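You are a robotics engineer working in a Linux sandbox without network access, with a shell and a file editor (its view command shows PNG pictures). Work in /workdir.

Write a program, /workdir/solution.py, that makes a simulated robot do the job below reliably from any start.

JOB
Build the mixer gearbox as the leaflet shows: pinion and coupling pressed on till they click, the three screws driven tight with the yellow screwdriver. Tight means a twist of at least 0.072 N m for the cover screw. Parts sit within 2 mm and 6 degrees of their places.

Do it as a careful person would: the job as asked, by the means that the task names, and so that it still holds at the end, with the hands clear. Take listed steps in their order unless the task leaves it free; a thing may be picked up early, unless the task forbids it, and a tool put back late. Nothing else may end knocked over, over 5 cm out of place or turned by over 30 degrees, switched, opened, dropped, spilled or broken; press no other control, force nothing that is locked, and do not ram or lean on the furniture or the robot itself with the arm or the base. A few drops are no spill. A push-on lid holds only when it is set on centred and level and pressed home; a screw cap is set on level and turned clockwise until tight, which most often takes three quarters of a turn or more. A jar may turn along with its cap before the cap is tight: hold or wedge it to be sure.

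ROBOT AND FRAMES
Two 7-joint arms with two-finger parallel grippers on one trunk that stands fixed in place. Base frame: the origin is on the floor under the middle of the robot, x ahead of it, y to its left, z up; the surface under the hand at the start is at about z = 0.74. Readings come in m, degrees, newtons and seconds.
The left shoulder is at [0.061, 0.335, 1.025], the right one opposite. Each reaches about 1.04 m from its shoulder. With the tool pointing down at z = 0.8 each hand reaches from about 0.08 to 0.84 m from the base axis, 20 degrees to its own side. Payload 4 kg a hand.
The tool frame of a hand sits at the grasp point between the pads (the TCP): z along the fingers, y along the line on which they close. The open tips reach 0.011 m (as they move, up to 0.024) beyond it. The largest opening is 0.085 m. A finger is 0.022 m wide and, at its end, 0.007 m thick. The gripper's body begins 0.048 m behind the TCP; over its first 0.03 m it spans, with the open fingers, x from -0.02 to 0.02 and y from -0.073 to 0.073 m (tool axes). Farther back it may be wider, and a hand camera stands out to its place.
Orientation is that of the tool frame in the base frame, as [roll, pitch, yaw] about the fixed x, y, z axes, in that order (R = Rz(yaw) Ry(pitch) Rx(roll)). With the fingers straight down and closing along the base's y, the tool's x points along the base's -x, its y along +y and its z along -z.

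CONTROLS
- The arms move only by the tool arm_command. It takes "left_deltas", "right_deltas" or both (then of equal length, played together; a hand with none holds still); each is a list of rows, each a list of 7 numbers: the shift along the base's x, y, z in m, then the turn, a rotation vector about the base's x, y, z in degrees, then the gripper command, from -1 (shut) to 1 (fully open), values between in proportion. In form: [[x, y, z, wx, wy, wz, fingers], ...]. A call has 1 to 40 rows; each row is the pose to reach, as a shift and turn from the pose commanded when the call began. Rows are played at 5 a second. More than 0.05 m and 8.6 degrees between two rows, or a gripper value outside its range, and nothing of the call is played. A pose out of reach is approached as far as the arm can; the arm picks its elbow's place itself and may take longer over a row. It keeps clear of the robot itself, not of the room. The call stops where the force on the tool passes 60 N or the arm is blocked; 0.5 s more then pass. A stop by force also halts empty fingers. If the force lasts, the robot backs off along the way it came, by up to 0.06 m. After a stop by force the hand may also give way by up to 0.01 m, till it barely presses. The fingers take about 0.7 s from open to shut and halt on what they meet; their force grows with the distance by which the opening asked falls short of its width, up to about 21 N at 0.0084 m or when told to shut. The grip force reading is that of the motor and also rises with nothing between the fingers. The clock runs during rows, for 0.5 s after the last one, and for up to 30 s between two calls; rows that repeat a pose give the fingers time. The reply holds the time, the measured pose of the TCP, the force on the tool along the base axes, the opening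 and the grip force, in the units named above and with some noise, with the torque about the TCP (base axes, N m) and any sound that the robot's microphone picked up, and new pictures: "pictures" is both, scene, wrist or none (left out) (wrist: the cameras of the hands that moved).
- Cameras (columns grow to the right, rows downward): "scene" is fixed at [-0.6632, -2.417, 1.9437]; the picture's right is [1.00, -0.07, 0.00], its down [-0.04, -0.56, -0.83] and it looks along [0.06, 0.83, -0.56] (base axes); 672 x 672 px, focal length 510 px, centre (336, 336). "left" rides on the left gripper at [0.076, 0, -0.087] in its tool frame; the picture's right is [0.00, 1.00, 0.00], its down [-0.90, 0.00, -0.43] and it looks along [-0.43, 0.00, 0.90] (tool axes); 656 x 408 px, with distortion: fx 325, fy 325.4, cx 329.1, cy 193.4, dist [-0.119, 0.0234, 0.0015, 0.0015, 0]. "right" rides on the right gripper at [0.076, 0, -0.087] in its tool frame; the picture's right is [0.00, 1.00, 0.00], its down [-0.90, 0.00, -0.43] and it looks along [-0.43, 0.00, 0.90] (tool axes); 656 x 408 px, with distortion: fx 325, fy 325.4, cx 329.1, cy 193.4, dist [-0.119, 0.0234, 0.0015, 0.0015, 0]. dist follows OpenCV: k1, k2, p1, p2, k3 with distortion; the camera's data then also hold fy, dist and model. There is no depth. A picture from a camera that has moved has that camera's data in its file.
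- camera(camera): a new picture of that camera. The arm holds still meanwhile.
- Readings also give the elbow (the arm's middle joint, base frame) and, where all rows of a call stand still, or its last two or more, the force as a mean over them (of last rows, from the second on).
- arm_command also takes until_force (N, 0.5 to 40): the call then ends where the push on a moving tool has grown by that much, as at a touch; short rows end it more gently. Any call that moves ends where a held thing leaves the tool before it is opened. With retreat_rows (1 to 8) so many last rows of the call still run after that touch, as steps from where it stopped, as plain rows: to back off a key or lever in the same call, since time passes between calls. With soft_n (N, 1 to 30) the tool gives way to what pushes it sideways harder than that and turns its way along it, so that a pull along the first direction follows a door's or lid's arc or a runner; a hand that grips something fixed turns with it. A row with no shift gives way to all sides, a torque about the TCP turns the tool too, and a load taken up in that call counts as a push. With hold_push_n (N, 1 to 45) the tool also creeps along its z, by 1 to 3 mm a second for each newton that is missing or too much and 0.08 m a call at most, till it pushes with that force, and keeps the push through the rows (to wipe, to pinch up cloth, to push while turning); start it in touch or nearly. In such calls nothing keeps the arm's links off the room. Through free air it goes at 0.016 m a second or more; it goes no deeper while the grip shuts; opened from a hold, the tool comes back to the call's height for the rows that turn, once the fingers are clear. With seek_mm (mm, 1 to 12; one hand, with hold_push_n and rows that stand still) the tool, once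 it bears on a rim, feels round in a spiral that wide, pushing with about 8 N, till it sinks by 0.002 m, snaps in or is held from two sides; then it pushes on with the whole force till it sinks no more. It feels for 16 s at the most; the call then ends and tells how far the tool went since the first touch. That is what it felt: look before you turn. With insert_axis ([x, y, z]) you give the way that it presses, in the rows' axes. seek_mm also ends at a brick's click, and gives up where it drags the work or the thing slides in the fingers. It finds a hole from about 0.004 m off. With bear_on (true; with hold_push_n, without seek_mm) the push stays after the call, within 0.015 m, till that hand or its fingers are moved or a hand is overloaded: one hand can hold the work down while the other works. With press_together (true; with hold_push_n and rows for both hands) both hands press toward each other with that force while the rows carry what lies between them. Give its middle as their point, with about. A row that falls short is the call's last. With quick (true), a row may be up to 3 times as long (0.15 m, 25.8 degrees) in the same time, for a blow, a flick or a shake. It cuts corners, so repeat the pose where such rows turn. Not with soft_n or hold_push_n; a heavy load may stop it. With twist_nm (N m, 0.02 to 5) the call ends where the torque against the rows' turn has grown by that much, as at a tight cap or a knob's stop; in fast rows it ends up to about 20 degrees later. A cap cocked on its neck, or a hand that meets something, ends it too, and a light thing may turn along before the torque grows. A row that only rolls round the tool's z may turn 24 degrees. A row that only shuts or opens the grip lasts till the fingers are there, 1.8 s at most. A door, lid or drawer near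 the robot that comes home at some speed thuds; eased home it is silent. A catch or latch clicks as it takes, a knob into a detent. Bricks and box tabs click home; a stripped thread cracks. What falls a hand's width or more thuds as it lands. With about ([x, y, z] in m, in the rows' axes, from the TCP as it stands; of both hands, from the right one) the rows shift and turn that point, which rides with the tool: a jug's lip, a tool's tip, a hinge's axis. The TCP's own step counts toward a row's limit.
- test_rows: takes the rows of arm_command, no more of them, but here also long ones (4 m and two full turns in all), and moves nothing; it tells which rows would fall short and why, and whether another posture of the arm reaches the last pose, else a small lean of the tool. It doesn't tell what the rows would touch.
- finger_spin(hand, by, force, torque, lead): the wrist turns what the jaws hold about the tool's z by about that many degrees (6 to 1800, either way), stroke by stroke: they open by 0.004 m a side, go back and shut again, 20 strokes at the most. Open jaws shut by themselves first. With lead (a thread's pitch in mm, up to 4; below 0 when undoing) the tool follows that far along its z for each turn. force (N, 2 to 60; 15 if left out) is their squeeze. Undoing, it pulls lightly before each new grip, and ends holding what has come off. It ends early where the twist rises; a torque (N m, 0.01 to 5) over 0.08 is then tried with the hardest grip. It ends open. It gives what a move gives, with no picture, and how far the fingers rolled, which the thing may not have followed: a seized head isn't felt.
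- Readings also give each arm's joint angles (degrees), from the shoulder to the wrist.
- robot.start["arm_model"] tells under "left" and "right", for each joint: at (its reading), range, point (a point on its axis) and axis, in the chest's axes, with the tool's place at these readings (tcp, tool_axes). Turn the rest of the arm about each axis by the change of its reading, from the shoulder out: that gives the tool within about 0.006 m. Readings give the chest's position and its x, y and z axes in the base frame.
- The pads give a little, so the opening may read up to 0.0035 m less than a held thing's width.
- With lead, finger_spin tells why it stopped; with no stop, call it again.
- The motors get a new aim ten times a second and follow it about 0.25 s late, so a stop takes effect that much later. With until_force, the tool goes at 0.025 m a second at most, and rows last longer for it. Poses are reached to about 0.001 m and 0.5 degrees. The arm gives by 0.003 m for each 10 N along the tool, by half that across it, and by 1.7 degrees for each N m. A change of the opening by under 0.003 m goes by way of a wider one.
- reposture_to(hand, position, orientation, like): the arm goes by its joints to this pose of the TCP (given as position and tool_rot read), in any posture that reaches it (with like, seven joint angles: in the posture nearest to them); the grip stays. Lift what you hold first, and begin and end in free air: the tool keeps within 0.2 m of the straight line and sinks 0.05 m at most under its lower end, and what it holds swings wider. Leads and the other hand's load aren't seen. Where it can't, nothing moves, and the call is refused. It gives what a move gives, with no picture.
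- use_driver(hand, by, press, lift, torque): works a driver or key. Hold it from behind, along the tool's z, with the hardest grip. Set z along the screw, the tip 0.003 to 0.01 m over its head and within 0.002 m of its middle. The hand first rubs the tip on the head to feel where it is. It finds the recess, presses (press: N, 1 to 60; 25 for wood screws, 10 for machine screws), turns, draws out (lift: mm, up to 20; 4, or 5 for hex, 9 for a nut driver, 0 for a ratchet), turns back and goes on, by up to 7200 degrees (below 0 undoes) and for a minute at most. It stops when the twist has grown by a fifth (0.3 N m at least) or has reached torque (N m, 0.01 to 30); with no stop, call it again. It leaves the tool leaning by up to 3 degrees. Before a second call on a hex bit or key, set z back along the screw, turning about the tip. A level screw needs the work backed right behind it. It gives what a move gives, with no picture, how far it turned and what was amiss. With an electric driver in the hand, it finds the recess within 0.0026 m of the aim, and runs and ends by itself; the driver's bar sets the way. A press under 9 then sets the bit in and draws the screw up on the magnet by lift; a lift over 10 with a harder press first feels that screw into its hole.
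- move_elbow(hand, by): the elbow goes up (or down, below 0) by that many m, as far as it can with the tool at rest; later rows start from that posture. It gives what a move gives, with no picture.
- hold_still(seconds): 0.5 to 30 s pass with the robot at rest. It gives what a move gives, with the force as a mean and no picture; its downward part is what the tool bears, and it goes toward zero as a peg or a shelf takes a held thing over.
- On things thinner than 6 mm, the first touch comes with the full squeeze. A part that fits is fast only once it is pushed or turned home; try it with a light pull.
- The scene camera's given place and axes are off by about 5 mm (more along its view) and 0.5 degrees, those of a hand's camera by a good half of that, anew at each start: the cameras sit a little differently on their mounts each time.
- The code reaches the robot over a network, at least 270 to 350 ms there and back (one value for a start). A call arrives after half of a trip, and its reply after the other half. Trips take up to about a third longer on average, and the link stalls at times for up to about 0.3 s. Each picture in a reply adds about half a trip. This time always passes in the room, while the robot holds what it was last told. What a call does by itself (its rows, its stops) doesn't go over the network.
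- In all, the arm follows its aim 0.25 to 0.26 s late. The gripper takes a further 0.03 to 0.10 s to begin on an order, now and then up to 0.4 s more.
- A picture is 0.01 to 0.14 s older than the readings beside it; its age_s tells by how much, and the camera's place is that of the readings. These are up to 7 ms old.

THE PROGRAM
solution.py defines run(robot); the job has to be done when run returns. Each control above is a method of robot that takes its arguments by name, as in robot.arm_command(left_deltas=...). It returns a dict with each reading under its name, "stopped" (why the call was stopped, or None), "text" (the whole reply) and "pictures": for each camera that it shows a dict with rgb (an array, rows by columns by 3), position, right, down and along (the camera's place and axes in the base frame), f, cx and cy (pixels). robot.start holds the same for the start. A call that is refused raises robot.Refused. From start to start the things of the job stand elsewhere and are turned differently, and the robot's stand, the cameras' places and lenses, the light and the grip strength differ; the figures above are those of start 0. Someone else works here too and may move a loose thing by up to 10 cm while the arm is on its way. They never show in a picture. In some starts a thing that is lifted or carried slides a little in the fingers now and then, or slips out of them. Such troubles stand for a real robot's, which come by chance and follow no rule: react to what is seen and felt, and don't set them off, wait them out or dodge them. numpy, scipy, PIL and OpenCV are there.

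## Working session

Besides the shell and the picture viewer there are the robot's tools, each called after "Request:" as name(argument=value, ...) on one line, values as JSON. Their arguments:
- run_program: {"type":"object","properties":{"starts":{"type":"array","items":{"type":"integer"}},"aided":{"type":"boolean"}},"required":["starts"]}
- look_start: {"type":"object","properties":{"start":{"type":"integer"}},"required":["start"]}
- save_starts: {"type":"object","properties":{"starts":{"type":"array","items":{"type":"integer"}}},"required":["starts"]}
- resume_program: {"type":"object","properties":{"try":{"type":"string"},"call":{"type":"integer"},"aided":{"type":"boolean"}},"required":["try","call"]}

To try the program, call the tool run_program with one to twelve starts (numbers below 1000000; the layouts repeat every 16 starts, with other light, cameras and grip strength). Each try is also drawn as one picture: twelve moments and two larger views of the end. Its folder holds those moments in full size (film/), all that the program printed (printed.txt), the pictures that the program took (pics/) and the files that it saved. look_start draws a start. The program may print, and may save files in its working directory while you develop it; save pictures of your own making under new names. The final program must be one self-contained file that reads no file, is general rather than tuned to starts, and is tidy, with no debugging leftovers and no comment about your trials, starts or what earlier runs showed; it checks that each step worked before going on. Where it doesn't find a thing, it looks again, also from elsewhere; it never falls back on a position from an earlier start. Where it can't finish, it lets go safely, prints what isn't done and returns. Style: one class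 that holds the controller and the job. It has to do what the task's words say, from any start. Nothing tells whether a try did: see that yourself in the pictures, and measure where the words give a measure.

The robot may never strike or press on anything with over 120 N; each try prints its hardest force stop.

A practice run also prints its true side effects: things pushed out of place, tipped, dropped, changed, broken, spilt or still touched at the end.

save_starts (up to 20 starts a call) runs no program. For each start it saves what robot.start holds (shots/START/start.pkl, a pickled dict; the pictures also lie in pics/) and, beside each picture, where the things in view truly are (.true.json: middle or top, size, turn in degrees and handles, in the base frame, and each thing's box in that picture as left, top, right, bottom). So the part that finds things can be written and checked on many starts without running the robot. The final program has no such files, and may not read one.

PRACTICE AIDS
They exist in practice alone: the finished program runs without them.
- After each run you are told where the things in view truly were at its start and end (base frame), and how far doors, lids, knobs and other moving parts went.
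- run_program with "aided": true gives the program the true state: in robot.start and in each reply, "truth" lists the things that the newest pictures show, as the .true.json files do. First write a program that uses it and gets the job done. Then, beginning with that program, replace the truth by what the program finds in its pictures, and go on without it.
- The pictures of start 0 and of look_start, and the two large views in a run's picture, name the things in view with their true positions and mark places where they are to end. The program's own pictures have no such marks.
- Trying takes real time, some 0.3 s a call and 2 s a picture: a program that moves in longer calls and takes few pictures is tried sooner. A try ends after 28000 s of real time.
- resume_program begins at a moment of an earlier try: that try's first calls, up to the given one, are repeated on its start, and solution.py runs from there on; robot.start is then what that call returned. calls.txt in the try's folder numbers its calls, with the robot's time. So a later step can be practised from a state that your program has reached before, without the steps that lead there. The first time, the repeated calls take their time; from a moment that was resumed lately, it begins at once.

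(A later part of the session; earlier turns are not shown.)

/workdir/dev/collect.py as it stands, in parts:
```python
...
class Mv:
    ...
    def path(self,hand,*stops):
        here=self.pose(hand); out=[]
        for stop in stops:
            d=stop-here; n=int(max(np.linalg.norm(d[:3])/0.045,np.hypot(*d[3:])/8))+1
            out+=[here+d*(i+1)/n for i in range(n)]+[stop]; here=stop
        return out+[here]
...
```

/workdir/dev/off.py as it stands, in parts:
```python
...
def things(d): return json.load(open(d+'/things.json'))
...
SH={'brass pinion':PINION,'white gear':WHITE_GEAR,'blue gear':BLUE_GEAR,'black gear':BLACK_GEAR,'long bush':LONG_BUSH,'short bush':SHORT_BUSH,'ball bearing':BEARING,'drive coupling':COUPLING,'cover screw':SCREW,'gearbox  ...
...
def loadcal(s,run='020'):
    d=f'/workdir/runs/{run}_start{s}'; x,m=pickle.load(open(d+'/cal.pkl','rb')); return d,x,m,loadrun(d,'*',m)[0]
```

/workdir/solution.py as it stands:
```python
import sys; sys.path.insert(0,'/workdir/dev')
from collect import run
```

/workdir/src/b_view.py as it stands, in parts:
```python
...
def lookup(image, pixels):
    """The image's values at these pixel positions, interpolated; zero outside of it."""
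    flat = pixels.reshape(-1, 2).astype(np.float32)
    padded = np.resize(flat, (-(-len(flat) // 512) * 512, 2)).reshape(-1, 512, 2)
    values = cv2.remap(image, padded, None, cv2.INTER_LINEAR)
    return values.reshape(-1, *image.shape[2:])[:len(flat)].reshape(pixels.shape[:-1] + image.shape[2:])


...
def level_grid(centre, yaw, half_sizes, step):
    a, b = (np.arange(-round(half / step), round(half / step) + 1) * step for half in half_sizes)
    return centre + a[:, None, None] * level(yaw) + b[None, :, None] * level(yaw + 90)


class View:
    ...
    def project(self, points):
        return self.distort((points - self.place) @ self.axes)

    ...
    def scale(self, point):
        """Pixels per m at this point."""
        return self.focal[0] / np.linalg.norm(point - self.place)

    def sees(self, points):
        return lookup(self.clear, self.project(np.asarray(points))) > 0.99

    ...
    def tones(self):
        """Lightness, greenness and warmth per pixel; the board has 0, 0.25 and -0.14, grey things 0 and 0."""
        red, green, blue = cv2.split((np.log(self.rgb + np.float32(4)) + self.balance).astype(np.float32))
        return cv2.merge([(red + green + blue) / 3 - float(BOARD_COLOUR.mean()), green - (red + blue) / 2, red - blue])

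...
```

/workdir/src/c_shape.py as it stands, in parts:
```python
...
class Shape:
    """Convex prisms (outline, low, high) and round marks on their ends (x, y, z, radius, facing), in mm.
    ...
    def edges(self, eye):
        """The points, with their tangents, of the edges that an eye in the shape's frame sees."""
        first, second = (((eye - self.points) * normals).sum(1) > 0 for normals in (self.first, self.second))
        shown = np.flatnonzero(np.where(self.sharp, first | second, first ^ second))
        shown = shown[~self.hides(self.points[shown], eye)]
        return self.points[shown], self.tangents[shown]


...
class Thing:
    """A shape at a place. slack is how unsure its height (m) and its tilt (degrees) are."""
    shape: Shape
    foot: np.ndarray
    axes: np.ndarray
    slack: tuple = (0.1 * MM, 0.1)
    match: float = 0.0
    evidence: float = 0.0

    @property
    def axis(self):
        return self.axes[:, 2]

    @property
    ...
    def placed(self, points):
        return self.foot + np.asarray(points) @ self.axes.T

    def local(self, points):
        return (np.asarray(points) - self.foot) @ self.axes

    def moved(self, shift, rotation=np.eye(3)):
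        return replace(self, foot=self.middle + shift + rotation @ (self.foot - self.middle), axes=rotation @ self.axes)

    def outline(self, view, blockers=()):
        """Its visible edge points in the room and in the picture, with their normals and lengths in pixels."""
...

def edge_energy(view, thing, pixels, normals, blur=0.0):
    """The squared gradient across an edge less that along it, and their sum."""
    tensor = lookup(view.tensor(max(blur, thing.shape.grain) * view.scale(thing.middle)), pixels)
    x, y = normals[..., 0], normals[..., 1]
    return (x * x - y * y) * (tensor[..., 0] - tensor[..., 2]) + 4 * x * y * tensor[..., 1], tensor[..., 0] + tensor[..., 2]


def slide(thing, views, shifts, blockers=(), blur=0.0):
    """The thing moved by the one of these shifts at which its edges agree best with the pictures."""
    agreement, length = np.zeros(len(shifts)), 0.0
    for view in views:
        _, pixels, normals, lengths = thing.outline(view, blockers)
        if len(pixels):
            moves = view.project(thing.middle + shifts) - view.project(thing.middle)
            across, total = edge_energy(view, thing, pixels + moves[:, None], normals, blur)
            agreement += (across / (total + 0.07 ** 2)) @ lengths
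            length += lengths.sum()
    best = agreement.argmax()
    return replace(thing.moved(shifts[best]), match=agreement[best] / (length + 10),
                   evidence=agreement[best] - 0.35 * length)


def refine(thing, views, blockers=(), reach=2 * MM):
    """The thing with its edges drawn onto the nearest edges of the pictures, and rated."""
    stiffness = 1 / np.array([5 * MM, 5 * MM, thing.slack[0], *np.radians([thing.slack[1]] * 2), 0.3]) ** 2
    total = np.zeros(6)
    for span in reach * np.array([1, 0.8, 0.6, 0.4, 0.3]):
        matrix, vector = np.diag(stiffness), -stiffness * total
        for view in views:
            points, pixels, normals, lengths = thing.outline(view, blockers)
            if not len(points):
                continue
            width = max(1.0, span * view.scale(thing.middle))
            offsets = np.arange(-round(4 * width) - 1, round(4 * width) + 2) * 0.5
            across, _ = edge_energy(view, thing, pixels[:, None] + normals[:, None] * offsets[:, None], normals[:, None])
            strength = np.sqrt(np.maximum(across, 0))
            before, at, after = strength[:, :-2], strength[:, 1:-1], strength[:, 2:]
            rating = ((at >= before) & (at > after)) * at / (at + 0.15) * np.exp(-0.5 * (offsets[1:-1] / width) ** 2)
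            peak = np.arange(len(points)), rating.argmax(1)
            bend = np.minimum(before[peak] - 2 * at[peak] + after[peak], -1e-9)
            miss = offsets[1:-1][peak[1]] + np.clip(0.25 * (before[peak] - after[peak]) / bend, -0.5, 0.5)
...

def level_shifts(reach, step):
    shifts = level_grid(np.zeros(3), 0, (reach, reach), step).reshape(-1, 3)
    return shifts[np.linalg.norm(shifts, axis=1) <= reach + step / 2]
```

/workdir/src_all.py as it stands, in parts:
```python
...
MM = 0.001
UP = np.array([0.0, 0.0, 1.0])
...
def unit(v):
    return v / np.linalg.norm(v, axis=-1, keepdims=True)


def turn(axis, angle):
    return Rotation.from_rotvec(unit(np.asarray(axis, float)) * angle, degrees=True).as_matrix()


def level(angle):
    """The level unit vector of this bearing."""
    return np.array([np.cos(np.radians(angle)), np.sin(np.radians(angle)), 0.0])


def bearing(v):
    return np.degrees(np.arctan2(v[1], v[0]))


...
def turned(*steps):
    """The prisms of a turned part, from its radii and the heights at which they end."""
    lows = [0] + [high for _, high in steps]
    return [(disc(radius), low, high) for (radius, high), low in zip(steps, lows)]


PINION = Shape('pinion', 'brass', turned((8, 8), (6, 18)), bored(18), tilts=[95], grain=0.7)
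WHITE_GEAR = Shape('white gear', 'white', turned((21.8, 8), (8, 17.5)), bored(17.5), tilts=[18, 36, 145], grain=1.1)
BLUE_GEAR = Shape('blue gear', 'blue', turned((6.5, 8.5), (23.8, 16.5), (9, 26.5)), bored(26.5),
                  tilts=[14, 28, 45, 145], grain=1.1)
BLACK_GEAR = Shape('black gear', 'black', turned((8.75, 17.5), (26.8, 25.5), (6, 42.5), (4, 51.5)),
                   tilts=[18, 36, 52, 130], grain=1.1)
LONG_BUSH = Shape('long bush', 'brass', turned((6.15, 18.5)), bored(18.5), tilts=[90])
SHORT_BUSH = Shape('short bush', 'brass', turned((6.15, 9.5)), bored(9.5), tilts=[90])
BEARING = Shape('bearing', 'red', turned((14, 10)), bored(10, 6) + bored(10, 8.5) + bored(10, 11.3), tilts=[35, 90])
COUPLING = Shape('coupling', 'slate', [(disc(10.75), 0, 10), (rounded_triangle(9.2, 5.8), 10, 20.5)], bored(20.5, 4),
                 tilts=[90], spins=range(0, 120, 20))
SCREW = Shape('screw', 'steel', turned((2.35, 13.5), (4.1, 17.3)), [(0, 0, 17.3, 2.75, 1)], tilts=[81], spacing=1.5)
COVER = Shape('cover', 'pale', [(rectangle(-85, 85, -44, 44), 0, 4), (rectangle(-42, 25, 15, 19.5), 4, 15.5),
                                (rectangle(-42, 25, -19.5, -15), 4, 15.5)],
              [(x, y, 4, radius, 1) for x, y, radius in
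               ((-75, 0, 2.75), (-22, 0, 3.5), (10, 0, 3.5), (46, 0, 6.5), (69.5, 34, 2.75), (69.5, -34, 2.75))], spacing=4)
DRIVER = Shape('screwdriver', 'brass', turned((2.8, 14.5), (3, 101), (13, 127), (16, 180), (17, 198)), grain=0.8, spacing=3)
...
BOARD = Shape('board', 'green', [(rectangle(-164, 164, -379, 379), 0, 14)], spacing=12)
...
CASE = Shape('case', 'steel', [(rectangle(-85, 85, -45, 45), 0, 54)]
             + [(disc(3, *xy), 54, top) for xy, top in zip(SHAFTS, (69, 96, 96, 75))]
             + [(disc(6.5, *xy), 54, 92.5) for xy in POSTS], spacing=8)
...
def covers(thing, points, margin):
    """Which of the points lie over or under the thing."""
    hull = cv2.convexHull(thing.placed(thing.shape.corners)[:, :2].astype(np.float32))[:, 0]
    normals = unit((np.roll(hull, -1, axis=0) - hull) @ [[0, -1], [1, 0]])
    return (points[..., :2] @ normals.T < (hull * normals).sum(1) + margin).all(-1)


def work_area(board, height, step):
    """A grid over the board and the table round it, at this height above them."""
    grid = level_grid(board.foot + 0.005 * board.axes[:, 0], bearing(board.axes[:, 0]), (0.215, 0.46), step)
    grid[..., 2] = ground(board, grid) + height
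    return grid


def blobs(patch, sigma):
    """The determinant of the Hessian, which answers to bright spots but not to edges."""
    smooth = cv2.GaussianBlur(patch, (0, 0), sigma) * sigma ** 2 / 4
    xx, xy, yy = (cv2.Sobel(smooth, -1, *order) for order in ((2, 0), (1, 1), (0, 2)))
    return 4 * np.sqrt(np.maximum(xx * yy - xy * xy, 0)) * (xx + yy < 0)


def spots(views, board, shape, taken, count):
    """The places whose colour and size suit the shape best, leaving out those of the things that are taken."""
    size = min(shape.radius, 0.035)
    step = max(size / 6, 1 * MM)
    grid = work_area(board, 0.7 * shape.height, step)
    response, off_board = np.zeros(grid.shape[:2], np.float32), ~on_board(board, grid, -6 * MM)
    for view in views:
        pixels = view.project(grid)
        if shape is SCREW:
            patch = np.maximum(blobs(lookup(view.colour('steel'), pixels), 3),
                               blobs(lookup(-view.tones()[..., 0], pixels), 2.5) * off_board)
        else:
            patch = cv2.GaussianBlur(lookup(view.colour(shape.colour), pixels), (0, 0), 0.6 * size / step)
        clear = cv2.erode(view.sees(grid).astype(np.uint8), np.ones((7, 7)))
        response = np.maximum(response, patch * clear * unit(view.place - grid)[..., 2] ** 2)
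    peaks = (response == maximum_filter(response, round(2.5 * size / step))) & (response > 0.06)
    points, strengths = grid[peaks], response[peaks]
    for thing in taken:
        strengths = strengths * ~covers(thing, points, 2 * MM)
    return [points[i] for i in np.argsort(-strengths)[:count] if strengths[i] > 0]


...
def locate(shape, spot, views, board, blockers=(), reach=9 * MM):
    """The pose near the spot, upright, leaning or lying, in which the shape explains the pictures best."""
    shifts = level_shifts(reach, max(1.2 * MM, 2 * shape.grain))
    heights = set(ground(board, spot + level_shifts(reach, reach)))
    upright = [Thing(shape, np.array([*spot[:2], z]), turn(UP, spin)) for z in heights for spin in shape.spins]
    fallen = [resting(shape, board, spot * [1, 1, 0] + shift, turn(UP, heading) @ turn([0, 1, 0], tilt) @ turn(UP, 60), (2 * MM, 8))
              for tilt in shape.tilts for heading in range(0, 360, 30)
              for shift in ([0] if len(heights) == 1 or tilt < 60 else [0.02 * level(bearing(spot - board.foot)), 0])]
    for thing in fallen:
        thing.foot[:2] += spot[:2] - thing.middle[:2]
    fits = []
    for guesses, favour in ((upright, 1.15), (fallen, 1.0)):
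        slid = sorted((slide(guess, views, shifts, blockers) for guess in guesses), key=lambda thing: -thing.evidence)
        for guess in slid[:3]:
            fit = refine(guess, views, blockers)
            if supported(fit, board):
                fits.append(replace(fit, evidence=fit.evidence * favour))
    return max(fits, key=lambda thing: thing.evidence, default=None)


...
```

```bash
cd /workdir; python - <<'E'
s=open('src/c_shape.py').read()
i=s.index("def edge_energy"); j=s.index("def level_shifts")
s=s[:i]+'''def edge_energy(view, thing, pixels, normals, blur=0.0):
    """The squared gradient across an edge less that along it, and its share of the whole gradient."""
    tensor = lookup(view.tensor(max(blur, thing.shape.grain) * view.scale(thing.middle)), pixels)
    x, y = normals[..., 0], normals[..., 1]
    across = (x * x - y * y) * (tensor[..., 0] - tensor[..., 2]) + 4 * x * y * tensor[..., 1]
    return across, across / (tensor[..., 0] + tensor[..., 2] + 0.07 ** 2)


def nearest_edges(view, thing, pixels, normals, width):
    """How many pixels along each normal the best edge within about width lies, and how good an edge it is."""
    offsets = np.arange(-round(4 * width) - 1, round(4 * width) + 2) * 0.5
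    across, share = edge_energy(view, thing, pixels[:, None] + normals[:, None] * offsets[:, None], normals[:, None])
    strength = np.sqrt(np.maximum(across, 0))
    before, at, after = strength[:, :-2], strength[:, 1:-1], strength[:, 2:]
    misses = offsets[1:-1] + np.clip(0.25 * (before - after) / np.minimum(before - 2 * at + after, -1e-9), -0.5, 0.5)
    rating = ((at >= before) & (at > after)) * share[:, 1:-1] * (at + 0.1) / (at + 0.15) * np.exp(-0.5 * (misses / width) ** 2)
    best = np.arange(len(pixels)), rating.argmax(1)
    return misses[best], rating[best]


def rated(thing, views, blockers=()):
    """The thing with the share of its edges that the pictures show (match) and the weight of that (evidence)."""
    agreement = length = 0.0
    for view in views:
        _, pixels, normals, lengths = thing.outline(view, blockers)
        if len(pixels):
            width = max(0.8, 0.6 * MM * view.scale(thing.middle))
            agreement += nearest_edges(view, thing, pixels, normals, width)[1] @ lengths
            length += lengths.sum()
    return replace(thing, match=agreement / (length + 10), evidence=(agreement - 0.1 * length) / np.sqrt(length + 10))


def slide(thing, views, shifts, blockers=(), blur=0.0):
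    """The thing moved by the one of these shifts at which its edges agree best with the pictures."""
    agreement, length = np.zeros(len(shifts)), 10.0
    for view in views:
        _, pixels, normals, lengths = thing.outline(view, blockers)
        if len(pixels):
            moves = view.project(thing.middle + shifts) - view.project(thing.middle)
            agreement += edge_energy(view, thing, pixels + moves[:, None], normals, blur)[1] @ lengths
            length += lengths.sum()
    return replace(thing.moved(shifts[agreement.argmax()]), evidence=agreement.max() / np.sqrt(length))


def refine(thing, views, blockers=(), reach=2 * MM):
    """The thing with its edges drawn onto the nearest edges of the pictures, and rated."""
    stiffness = 1 / np.array([5 * MM, 5 * MM, thing.slack[0], *np.radians([thing.slack[1]] * 2), 0.3]) ** 2
    total = np.zeros(6)
    for span in reach * np.array([1, 0.8, 0.6, 0.4, 0.3]):
        matrix, vector = np.diag(stiffness), -stiffness * total
        for view in views:
            points, pixels, normals, lengths = thing.outline(view, blockers)
            if len(points):
                misses, rating = nearest_edges(view, thing, pixels, normals, max(1.0, span * view.scale(thing.middle)))
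                pull = np.stack([((view.project(points + d) - pixels) * normals).sum(1) / 1e-4 for d in np.eye(3) * 1e-4], 1)
                jacobian = np.hstack([pull, np.cross(points - thing.middle, pull)])
                weighted = jacobian * (rating * lengths / 3)[:, None]
                matrix, vector = matrix + weighted.T @ jacobian, vector + weighted.T @ misses
        step = np.linalg.solve(matrix, vector)
        total += step
        thing = thing.moved(step[:3], cv2.Rodrigues(step[3:].copy())[0])
    return rated(thing, views, blockers)


def strongest(things, count=None):
    ranked = sorted((thing for thing in things if thing), key=lambda thing: -thing.evidence)
    return ranked[:count] if count else next(iter(ranked), None)


'''+s[j:]
s=s.replace("slack: tuple = (0.1 * MM, 0.1)","slack: tuple = (0.01 * MM, 0.01)")
open('src/c_shape.py','w').write(s)
E
cat > src/e_find.py <<'E'
# ---------------------------------------------------------------- finding things

def covers(thing, points, margin):
    """Which of the points lie over or under the thing."""
    hull = cv2.convexHull(thing.placed(thing.shape.corners)[:, :2].astype(np.float32))[:, 0]
    normals = unit((np.roll(hull, -1, axis=0) - hull) @ [[0, -1], [1, 0]])
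    return (points[..., :2] @ normals.T < (hull * normals).sum(1) + margin).all(-1)


def best_views(views, point, count):
    return sorted((view for view in views if view.sees(point)), key=lambda view: np.linalg.norm(view.place - point))[:count]


def blobs(patch, sigma):
    """The determinant of the Hessian, which answers to bright spots but not to edges."""
    smooth = cv2.GaussianBlur(patch, (0, 0), sigma) * sigma ** 2 / 4
    xx, xy, yy = (cv2.Sobel(smooth, -1, *order) for order in ((2, 0), (1, 1), (0, 2)))
    return 4 * np.sqrt(np.maximum(xx * yy - xy * xy, 0)) * (xx + yy < 0)


class Bench:
    """The board and the table, with the search for what lies on them."""

    def __init__(self, board, views):
        self.board, self.top = board, board.foot[2] + BOARD.height
        self.half = BOARD.corners[:, :2].max(0)
        ahead = -self.half[0] - np.arange(0.02, 0.15, MM)
        strip = board.placed(np.stack(np.broadcast_arrays(ahead[:, None], np.linspace(-0.35, 0.35, 50), 0.0), -1))
        light = sum(view.sees(strip) * np.sign(lookup(view.tones()[..., 0], view.project(strip)) - 0.15) for view in views)
        self.table_edge = ahead[np.argmax(np.r_[light.sum(1)[:-1], -1] < 0)]

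    def on_board(self, points, margin=0.0):
        return (np.abs(self.board.local(points)[..., :2]) < self.half + margin).all(-1)

    def on_table(self, points, margin=0.0):
        return self.board.local(points)[..., 0] > self.table_edge - margin

    def ground(self, points, margin=0.0):
        return self.top - BOARD.height * ~self.on_board(points, margin) - 0.03 * ~self.on_table(points, margin)

    def area(self, height, step):
        """A grid over the board and the table round it, at this height above them."""
        grid = level_grid(self.board.foot, bearing(self.board.axes[:, 0]), self.half + (0.06, 0.08), step)
        grid[..., 2] = self.top - BOARD.height * ~self.on_board(grid) + height
        return grid

    def spots(self, shape, views, taken, count):
        """The places whose colour and size suit the shape best, leaving out those of the things that are taken."""
        size = min(shape.radius, 0.035)
        step = max(size / 6, 1 * MM)
        grid = self.area(min(0.7 * shape.height, 0.02), step)
        response = np.zeros(grid.shape[:2], np.float32)
        for view in views:
            pixels, rays = view.project(grid), unit(grid - view.place)
            backed = self.on_table(grid + rays * (self.board.foot[2] - grid[..., 2:]) / rays[..., 2:], -2 * MM)
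            colour = lookup(view.colour(shape.colour), pixels)
            if shape is SCREW:
                shade = blobs(lookup(-view.tones()[..., 0], pixels), 2.5) * ~self.on_board(grid, -6 * MM)
                patch = np.maximum(blobs(colour, 3), shade) * backed
            else:
                patch = cv2.GaussianBlur(colour * np.where(backed, 1, 0.15).astype(np.float32), (0, 0), 0.6 * size / step)
            clear = cv2.erode(view.sees(grid).astype(np.uint8), np.ones((7, 7)))
            response = np.maximum(response, patch * clear * rays[..., 2] ** 2)
        for thing in taken:
            response[covers(thing, grid, 3 * MM)] *= -1
        peaks = (response == maximum_filter(abs(response), round(2 * size / step))) & (response > 0.06) & self.on_table(grid)
        return list(grid[peaks][np.argsort(-response[peaks])[:count]])

    def gap(self, thing, margin=0.0):
        corners = thing.placed(thing.shape.corners)
        return (corners[:, 2] - self.ground(corners, margin)).min()

    def locate(self, shape, spot, views, blockers=()):
        """The pose near the spot, upright, leaning or lying, in which the shape explains the pictures best."""
        reach = 8 * MM + 0.3 * shape.radius
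        shifts = level_shifts(reach, max(1.2 * MM, 2 * shape.grain))
        levels = {self.top - BOARD.height * (not on) for on in self.on_board(spot + level_shifts(reach, reach))}
        upright = [Thing(shape, np.array([*spot[:2], z]), turn(UP, spin)) for z in levels for spin in shape.spins]
        fallen = []
        for tilt in shape.tilts:
            for heading in range(0, 360, 30):
                axes = turn(UP, heading) @ turn([0, 1, 0], tilt) @ turn(UP, 60)
                thing = Thing(shape, spot - axes[:, 2] * shape.height / 2, axes, (2 * MM, 8))
                lowest = thing.placed(shape.corners)[:, 2].min()
                fallen += [thing.moved(UP * (z - lowest)) for z in levels]
        fits = []
        for guesses, favour in ((upright, 1.08), (fallen, 1.0)):
            for guess in strongest((slide(guess, views, shifts, blockers) for guess in guesses), 4):
                fit = refine(guess, views, blockers)
                if guesses is fallen:
                    fit = refine(slide(fit, views, shifts / 2, blockers), views, blockers)
                if self.gap(fit, 3 * MM) < 4 * MM and self.gap(fit, -3 * MM) > -4 * MM and self.on_table(fit.middle, 5 * MM):
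                    fits.append(replace(fit, evidence=fit.evidence * favour))
        return strongest(fits)

    def locate_cover(self, spot, views, blockers=()):
        guesses = [Thing(COVER, np.array([*spot[:2], self.top + 0.008]), turn(UP, yaw), (5 * MM, 5)) for yaw in range(0, 360, 5)]
        rough = strongest((slide(guess, views, level_shifts(0.03, 0.003), blockers, 2.5 * MM) for guess in guesses), 2)
        tipped = [slide(guess.moved(0, turn(guess.axes[:, about], angle)), views, level_shifts(0.01, 0.002), blockers, 1.5 * MM)
                  for guess in rough for about, angle in ((0, 0), (0, -8), (0, 8), (1, -6), (1, 6))]
        return strongest(refine(refine(guess, views, blockers, 4 * MM), views, blockers) for guess in strongest(tipped, 4))

    def locate_driver(self, spot, views, blockers=()):
        guesses = [Thing(DRIVER, np.array([*spot[:2], self.top + 0.005]) - along * level(yaw),
                         turn(UP, yaw) @ turn([0, 1, 0], 86.2)) for yaw in range(0, 360, 6) for along in (0.114, 0.19)]
        rough = strongest((slide(guess, views, level_shifts(0.01, 0.0025), blockers, 2 * MM) for guess in guesses), 3)
        return strongest(refine(refine(guess, views, blockers, 5 * MM), views, blockers) for guess in rough)


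E
cat > /tmp/t.py <<'E'
sys_=__import__('sys'); sys_.path.insert(0,'/workdir/dev')
from off import *
import time
for s in map(int,sys.argv[1:]):
    d,x,m,vs=loadcal(s); sv=[v for v in vs if 'survey' in v.name]; t0=time.time(); T=things(d)
    case=Thing(CASE,x[:3]-.0925*UP,turn(UP,x[3]-90))
    board=refine(Thing(BOARD,case.foot-[.025,0,.014],np.eye(3)),sv,[case],4*MM); B=Bench(board,sv)
    print('== %d board'%s,np.round((board.foot-case.foot)*1000,1),round(B.table_edge,3),end=' ')
    def rep(f,tag=''):
        c=[t for t in T if SH.get(t['name'],DRIVER if 'driver' in t['name'] else None) is f.shape]
        t=min(c,key=lambda t:np.linalg.norm(t['centre']-f.middle)); e=(f.middle-t['centre'])*1000
        return '%s %.2f %.1f'%(tag,f.match,f.evidence)+(' t%.0f/%d'%(f.tilt,t['tilt']) if f.tilt>1 or t['tilt']>1 else '')+(' *' if np.abs(e).max()<1.6 else ' *%s'%np.round(e).astype(int) if np.abs(e).max()<12 else ' F(%d,%d)'%tuple((f.middle-case.foot)[:2]*1000))
    taken=[case]
    sp=B.spots(COVER,sv,taken,1)[0]; f=B.locate_cover(sp,best_views(sv,sp,3),[case]); print('cover',rep(f),end=' '); taken.append(f)
    sp=B.spots(Shape('','brass',turned((14,30))),sv,taken,1)[0]; f=B.locate_driver(sp,best_views(sv,sp,2),[case]); print('driver %.2f'%f.match); taken.append(f)
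    for sh,n in((BLUE_GEAR,2),(WHITE_GEAR,2),(BLACK_GEAR,2),(BEARING,2),(PINION,3),(LONG_BUSH,3),(SHORT_BUSH,3),(COUPLING,3),(SCREW,7)):
        fs=[B.locate(sh,sp,best_views(sv,sp,3),[case]) for sp in B.spots(sh,sv,[t for t in taken if t.shape.colour!='brass' or sh.colour!='brass' or t.shape is DRIVER],n)]
        print(sh.name[:5],*[rep(f,'|') if f else '| -' for f in fs],end='  ' if sh in(BLUE_GEAR,WHITE_GEAR,BLACK_GEAR,PINION,LONG_BUSH,COUPLING) else '\n')
        fs=[f for f in fs if f]
        if sh.colour=='brass' and sh is PINION: taken+=fs
        elif fs and sh.colour!='brass': taken.append(max(fs,key=lambda f:f.evidence))
    print(round(time.time()-t0),'s')
E
python /tmp/t.py 4 8 5 > /tmp/o1 2>&1 & python /tmp/t.py 6 12 9 >/tmp/o2 2>&1; wait; cat /tmp/o1 /tmp/o2
```

```text
== 4 board [-25.7  -0.  -14. ] -0.204 cover  0.71 30.5 * driver 0.44
blue  | 0.60 16.9 *  white | 0.58 13.6 * | 0.44 4.4 t148/0 F(179,-212)  black | 0.57 16.7 * | 0.15 1.9 t20/0 F(-214,56)  beari | 0.66 18.6 *
pinio | 0.46 7.3 * | 0.26 3.5 t88/0 F(-188,-194) | 0.37 5.7 F(7,-113)  long  | 0.49 6.1 F(15,319) | 0.31 4.1 F(-184,-194) | 0.61 8.6 *  short | 0.32 3.4 F(16,319) | 0.58 8.2 * | 0.44 5.0 F(8,-113)
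coupl | 0.50 9.6 t88/90 *[0 2 1] | 0.22 2.0 t97/90 F(-35,-85) | 0.08 -0.4 t87/90 F(43,-101)  screw | 0.47 6.3 * | 0.30 2.7 t80/0 F(129,-370) | 0.38 4.9 * | 0.45 5.4 t83/80 * | 0.43 5.3 t81/80 * | 0.16 0.5 t83/0 F(36,77) | 0.44 3.1 t88/0 F(36,-77)
33 s
== 8 board [-25.3   0.1 -14. ] -0.204 cover  0.71 37.9 * driver 0.43
blue  | 0.56 12.7 t3/0 *  white | 0.47 11.2 t21/22 * | 0.38 3.4 t46/22 F(181,-196)  black | 0.52 12.8 t51/51 * | 0.13 0.9 t109/51 F(-116,374)  beari | 0.78 22.5 *
pinio | 0.44 8.1 * | 0.26 3.8 F(-90,2) | 0.31 5.1 F(128,-33)  long  | 0.39 5.6 F(61,163) | 0.32 4.2 F(-90,2) | 0.65 10.6 *  short | 0.29 3.5 F(64,164) | 0.59 8.9 * | 0.39 5.3 F(128,-34)
coupl | 0.60 13.3 *[0 2 0] | 0.17 1.5 t92/0 F(-35,-86) | 0.12 0.4 t87/0 F(44,-102)  screw | 0.52 6.9 * | 0.26 2.6 t83/0 F(131,-33) | 0.43 5.7 * | 0.32 3.0 t80/0 F(130,-369) | 0.20 1.6 t85/0 F(135,-46) | 0.23 2.1 t88/0 F(131,-16) | 0.32 2.9 t84/0 F(-224,163)
33 s
== 5 board [-25.6  -0.2 -14. ] -0.204 cover  0.63 26.5 * driver 0.44
blue  | 0.59 17.6 *  white | 0.54 13.2 t41/40 * | 0.11 0.2 t0/40 F(-54,-265)  black | 0.61 17.6 * | 0.17 2.4 t17/0 F(-213,-150)  beari | 0.75 21.5 *
pinio | 0.47 7.5 * | 0.26 3.9 F(-170,-225) | 0.23 3.2 F(97,29)  long  | 0.51 6.4 F(49,355) | 0.45 6.7 * | 0.32 4.2 F(97,29)  short | 0.37 4.1 F(50,357) | 0.33 3.7 t83/0 F(-170,-225) | 0.30 3.3 t104/0 F(-125,-169)
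coupl | 0.51 10.0 t88/90 * | 0.22 2.1 t87/90 F(-38,-86) | 0.10 0.0 t87/90 F(44,-87)  screw | 0.47 6.3 * | 0.41 5.2 * | 0.48 5.5 * | 0.32 2.9 t79/0 F(129,-370) | 0.18 0.6 t82/0 F(41,75) | 0.13 0.3 t81/0 F(38,-78) | 0.14 0.7 t88/0 F(134,155)
30 s
== 6 board [-25.9  -0.2 -14. ] -0.204 cover  0.42 16.3 t8/9 F(38,-284) driver 0.47
blue  | 0.56 16.1 *  white | 0.56 15.4 * | 0.14 1.2 t140/0 F(45,-175)  black | 0.57 17.6 * | 0.13 0.9 t38/0 F(-175,-203)  beari | 0.79 22.2 *
pinio | 0.39 7.1 * | 0.38 5.3 t96/0 F(-209,193) | 0.19 2.3 F(124,122)  long  | 0.43 6.4 t0/90 F(-103,46) | 0.64 9.1 t88/90 * | 0.29 3.7 t0/90 F(124,122)  short | 0.32 3.9 F(-106,44) | 0.38 4.5 t84/0 F(-204,193) | 0.52 7.5 *
coupl | 0.55 12.0 *[ 2 -1  1] | 0.17 1.6 t92/0 F(-37,-86) | 0.11 0.2 t91/0 F(40,-95)  screw | 0.31 2.8 t79/0 F(129,-369) | 0.44 5.7 * | 0.16 0.8 t75/0 F(148,-301) | 0.46 5.7 * | 0.20 1.4 t81/0 F(141,-297) | 0.42 5.2 t90/0 F(-195,194) | 0.52 6.9 t91/0 F(-196,191)
37 s
== 12 board [-26.  -0. -14.] -0.204 cover  0.66 29.2 t5/5 * driver 0.51
blue  | 0.54 14.7 t2/0 *[0 0 2]  white | 0.57 11.8 t4/0 * | 0.23 2.9 t143/0 F(169,-220)  black | 0.55 16.7 * | 0.16 1.9 t35/0 F(-162,3)  beari | 0.67 17.7 *
pinio | 0.45 6.9 t87/95 * | 0.28 4.3 t0/95 F(-73,242) | 0.27 4.1 t0/95 F(-17,-146)  long  | 0.45 5.1 t85/0 F(-201,74) | 0.42 6.1 * | 0.33 4.4 F(-16,-145)  short | 0.41 4.4 t94/0 F(-197,74) | 0.30 3.2 t84/0 F(-72,242) | 0.43 5.9 *
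coupl | 0.54 12.3 *[1 2 1] | 0.23 2.2 t87/0 F(-38,-85) | 0.17 1.3 t86/0 F(31,-85)  screw | 0.38 4.8 * | 0.32 2.9 t80/0 F(130,-369) | 0.37 4.7 * | 0.10 0.2 t82/0 F(39,-78) | 0.54 3.9 t90/0 F(-35,77) | 0.18 0.7 t81/0 F(39,73) | 0.43 5.2 t90/0 F(-197,78)
30 s
== 9 board [-25.1   0.2 -14. ] -0.204 cover  0.63 28.2 t8/8 * driver 0.46
blue  | 0.59 16.4 *  white | 0.51 12.0 t21/23 * | 0.27 2.7 t149/23 F(176,-70)  black | 0.58 18.2 * | 0.17 2.1 t72/0 F(-110,382)  beari | 0.72 20.4 *
pinio | 0.42 7.6 * | 0.35 6.1 F(-36,323) | 0.26 3.9 F(-74,89)  long  | 0.37 5.1 F(-174,108) | 0.57 9.0 * | 0.29 3.7 F(-74,90)  short | 0.35 3.9 t89/0 F(-175,104) | 0.38 5.1 F(-37,323) | 0.53 7.9 *
coupl | 0.59 13.4 *[3 1 0] | 0.20 2.1 t99/0 F(-37,-85) | 0.10 0.0 t91/0 F(44,-94)  screw | 0.50 6.7 * | 0.46 6.0 * | 0.33 3.0 t79/0 F(130,-370) | 0.16 0.6 t81/0 F(42,-81) | 0.23 1.1 t94/0 F(-42,73) | 0.24 1.9 t84/0 F(-182,250) | 0.00 0.0 t81/0 F(43,-53)
30 s
```

```bash
cd /workdir; ls; ls dev src runs | head -100
```

```text
dev
pics
runs
shots
solution.py
src
src_all.py
start0
dev:
__pycache__
collect.py
core.py
exp1.py
exp2.py
exp3.py
kin.py
mo.py
mont.py
off.py
vis.py
vm.py

runs:
002_start1
003_start8
004_start13
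005_start13
006_start13
007_start13
008_start13
009_start13
010_start13
011_start13
012_start13
013_start13
014_start13
015_start13
016_start13
017_start13
018_start13
019_start2
019_start4
019_start5
020_start0
020_start1
020_start10
020_start12
020_start2
020_start3
020_start4
020_start5
020_start6
020_start7
020_start8
020_start9

src:
__pycache__
a_head.py
b_view.py
c_shape.py
d_parts.py
e_find.py
```

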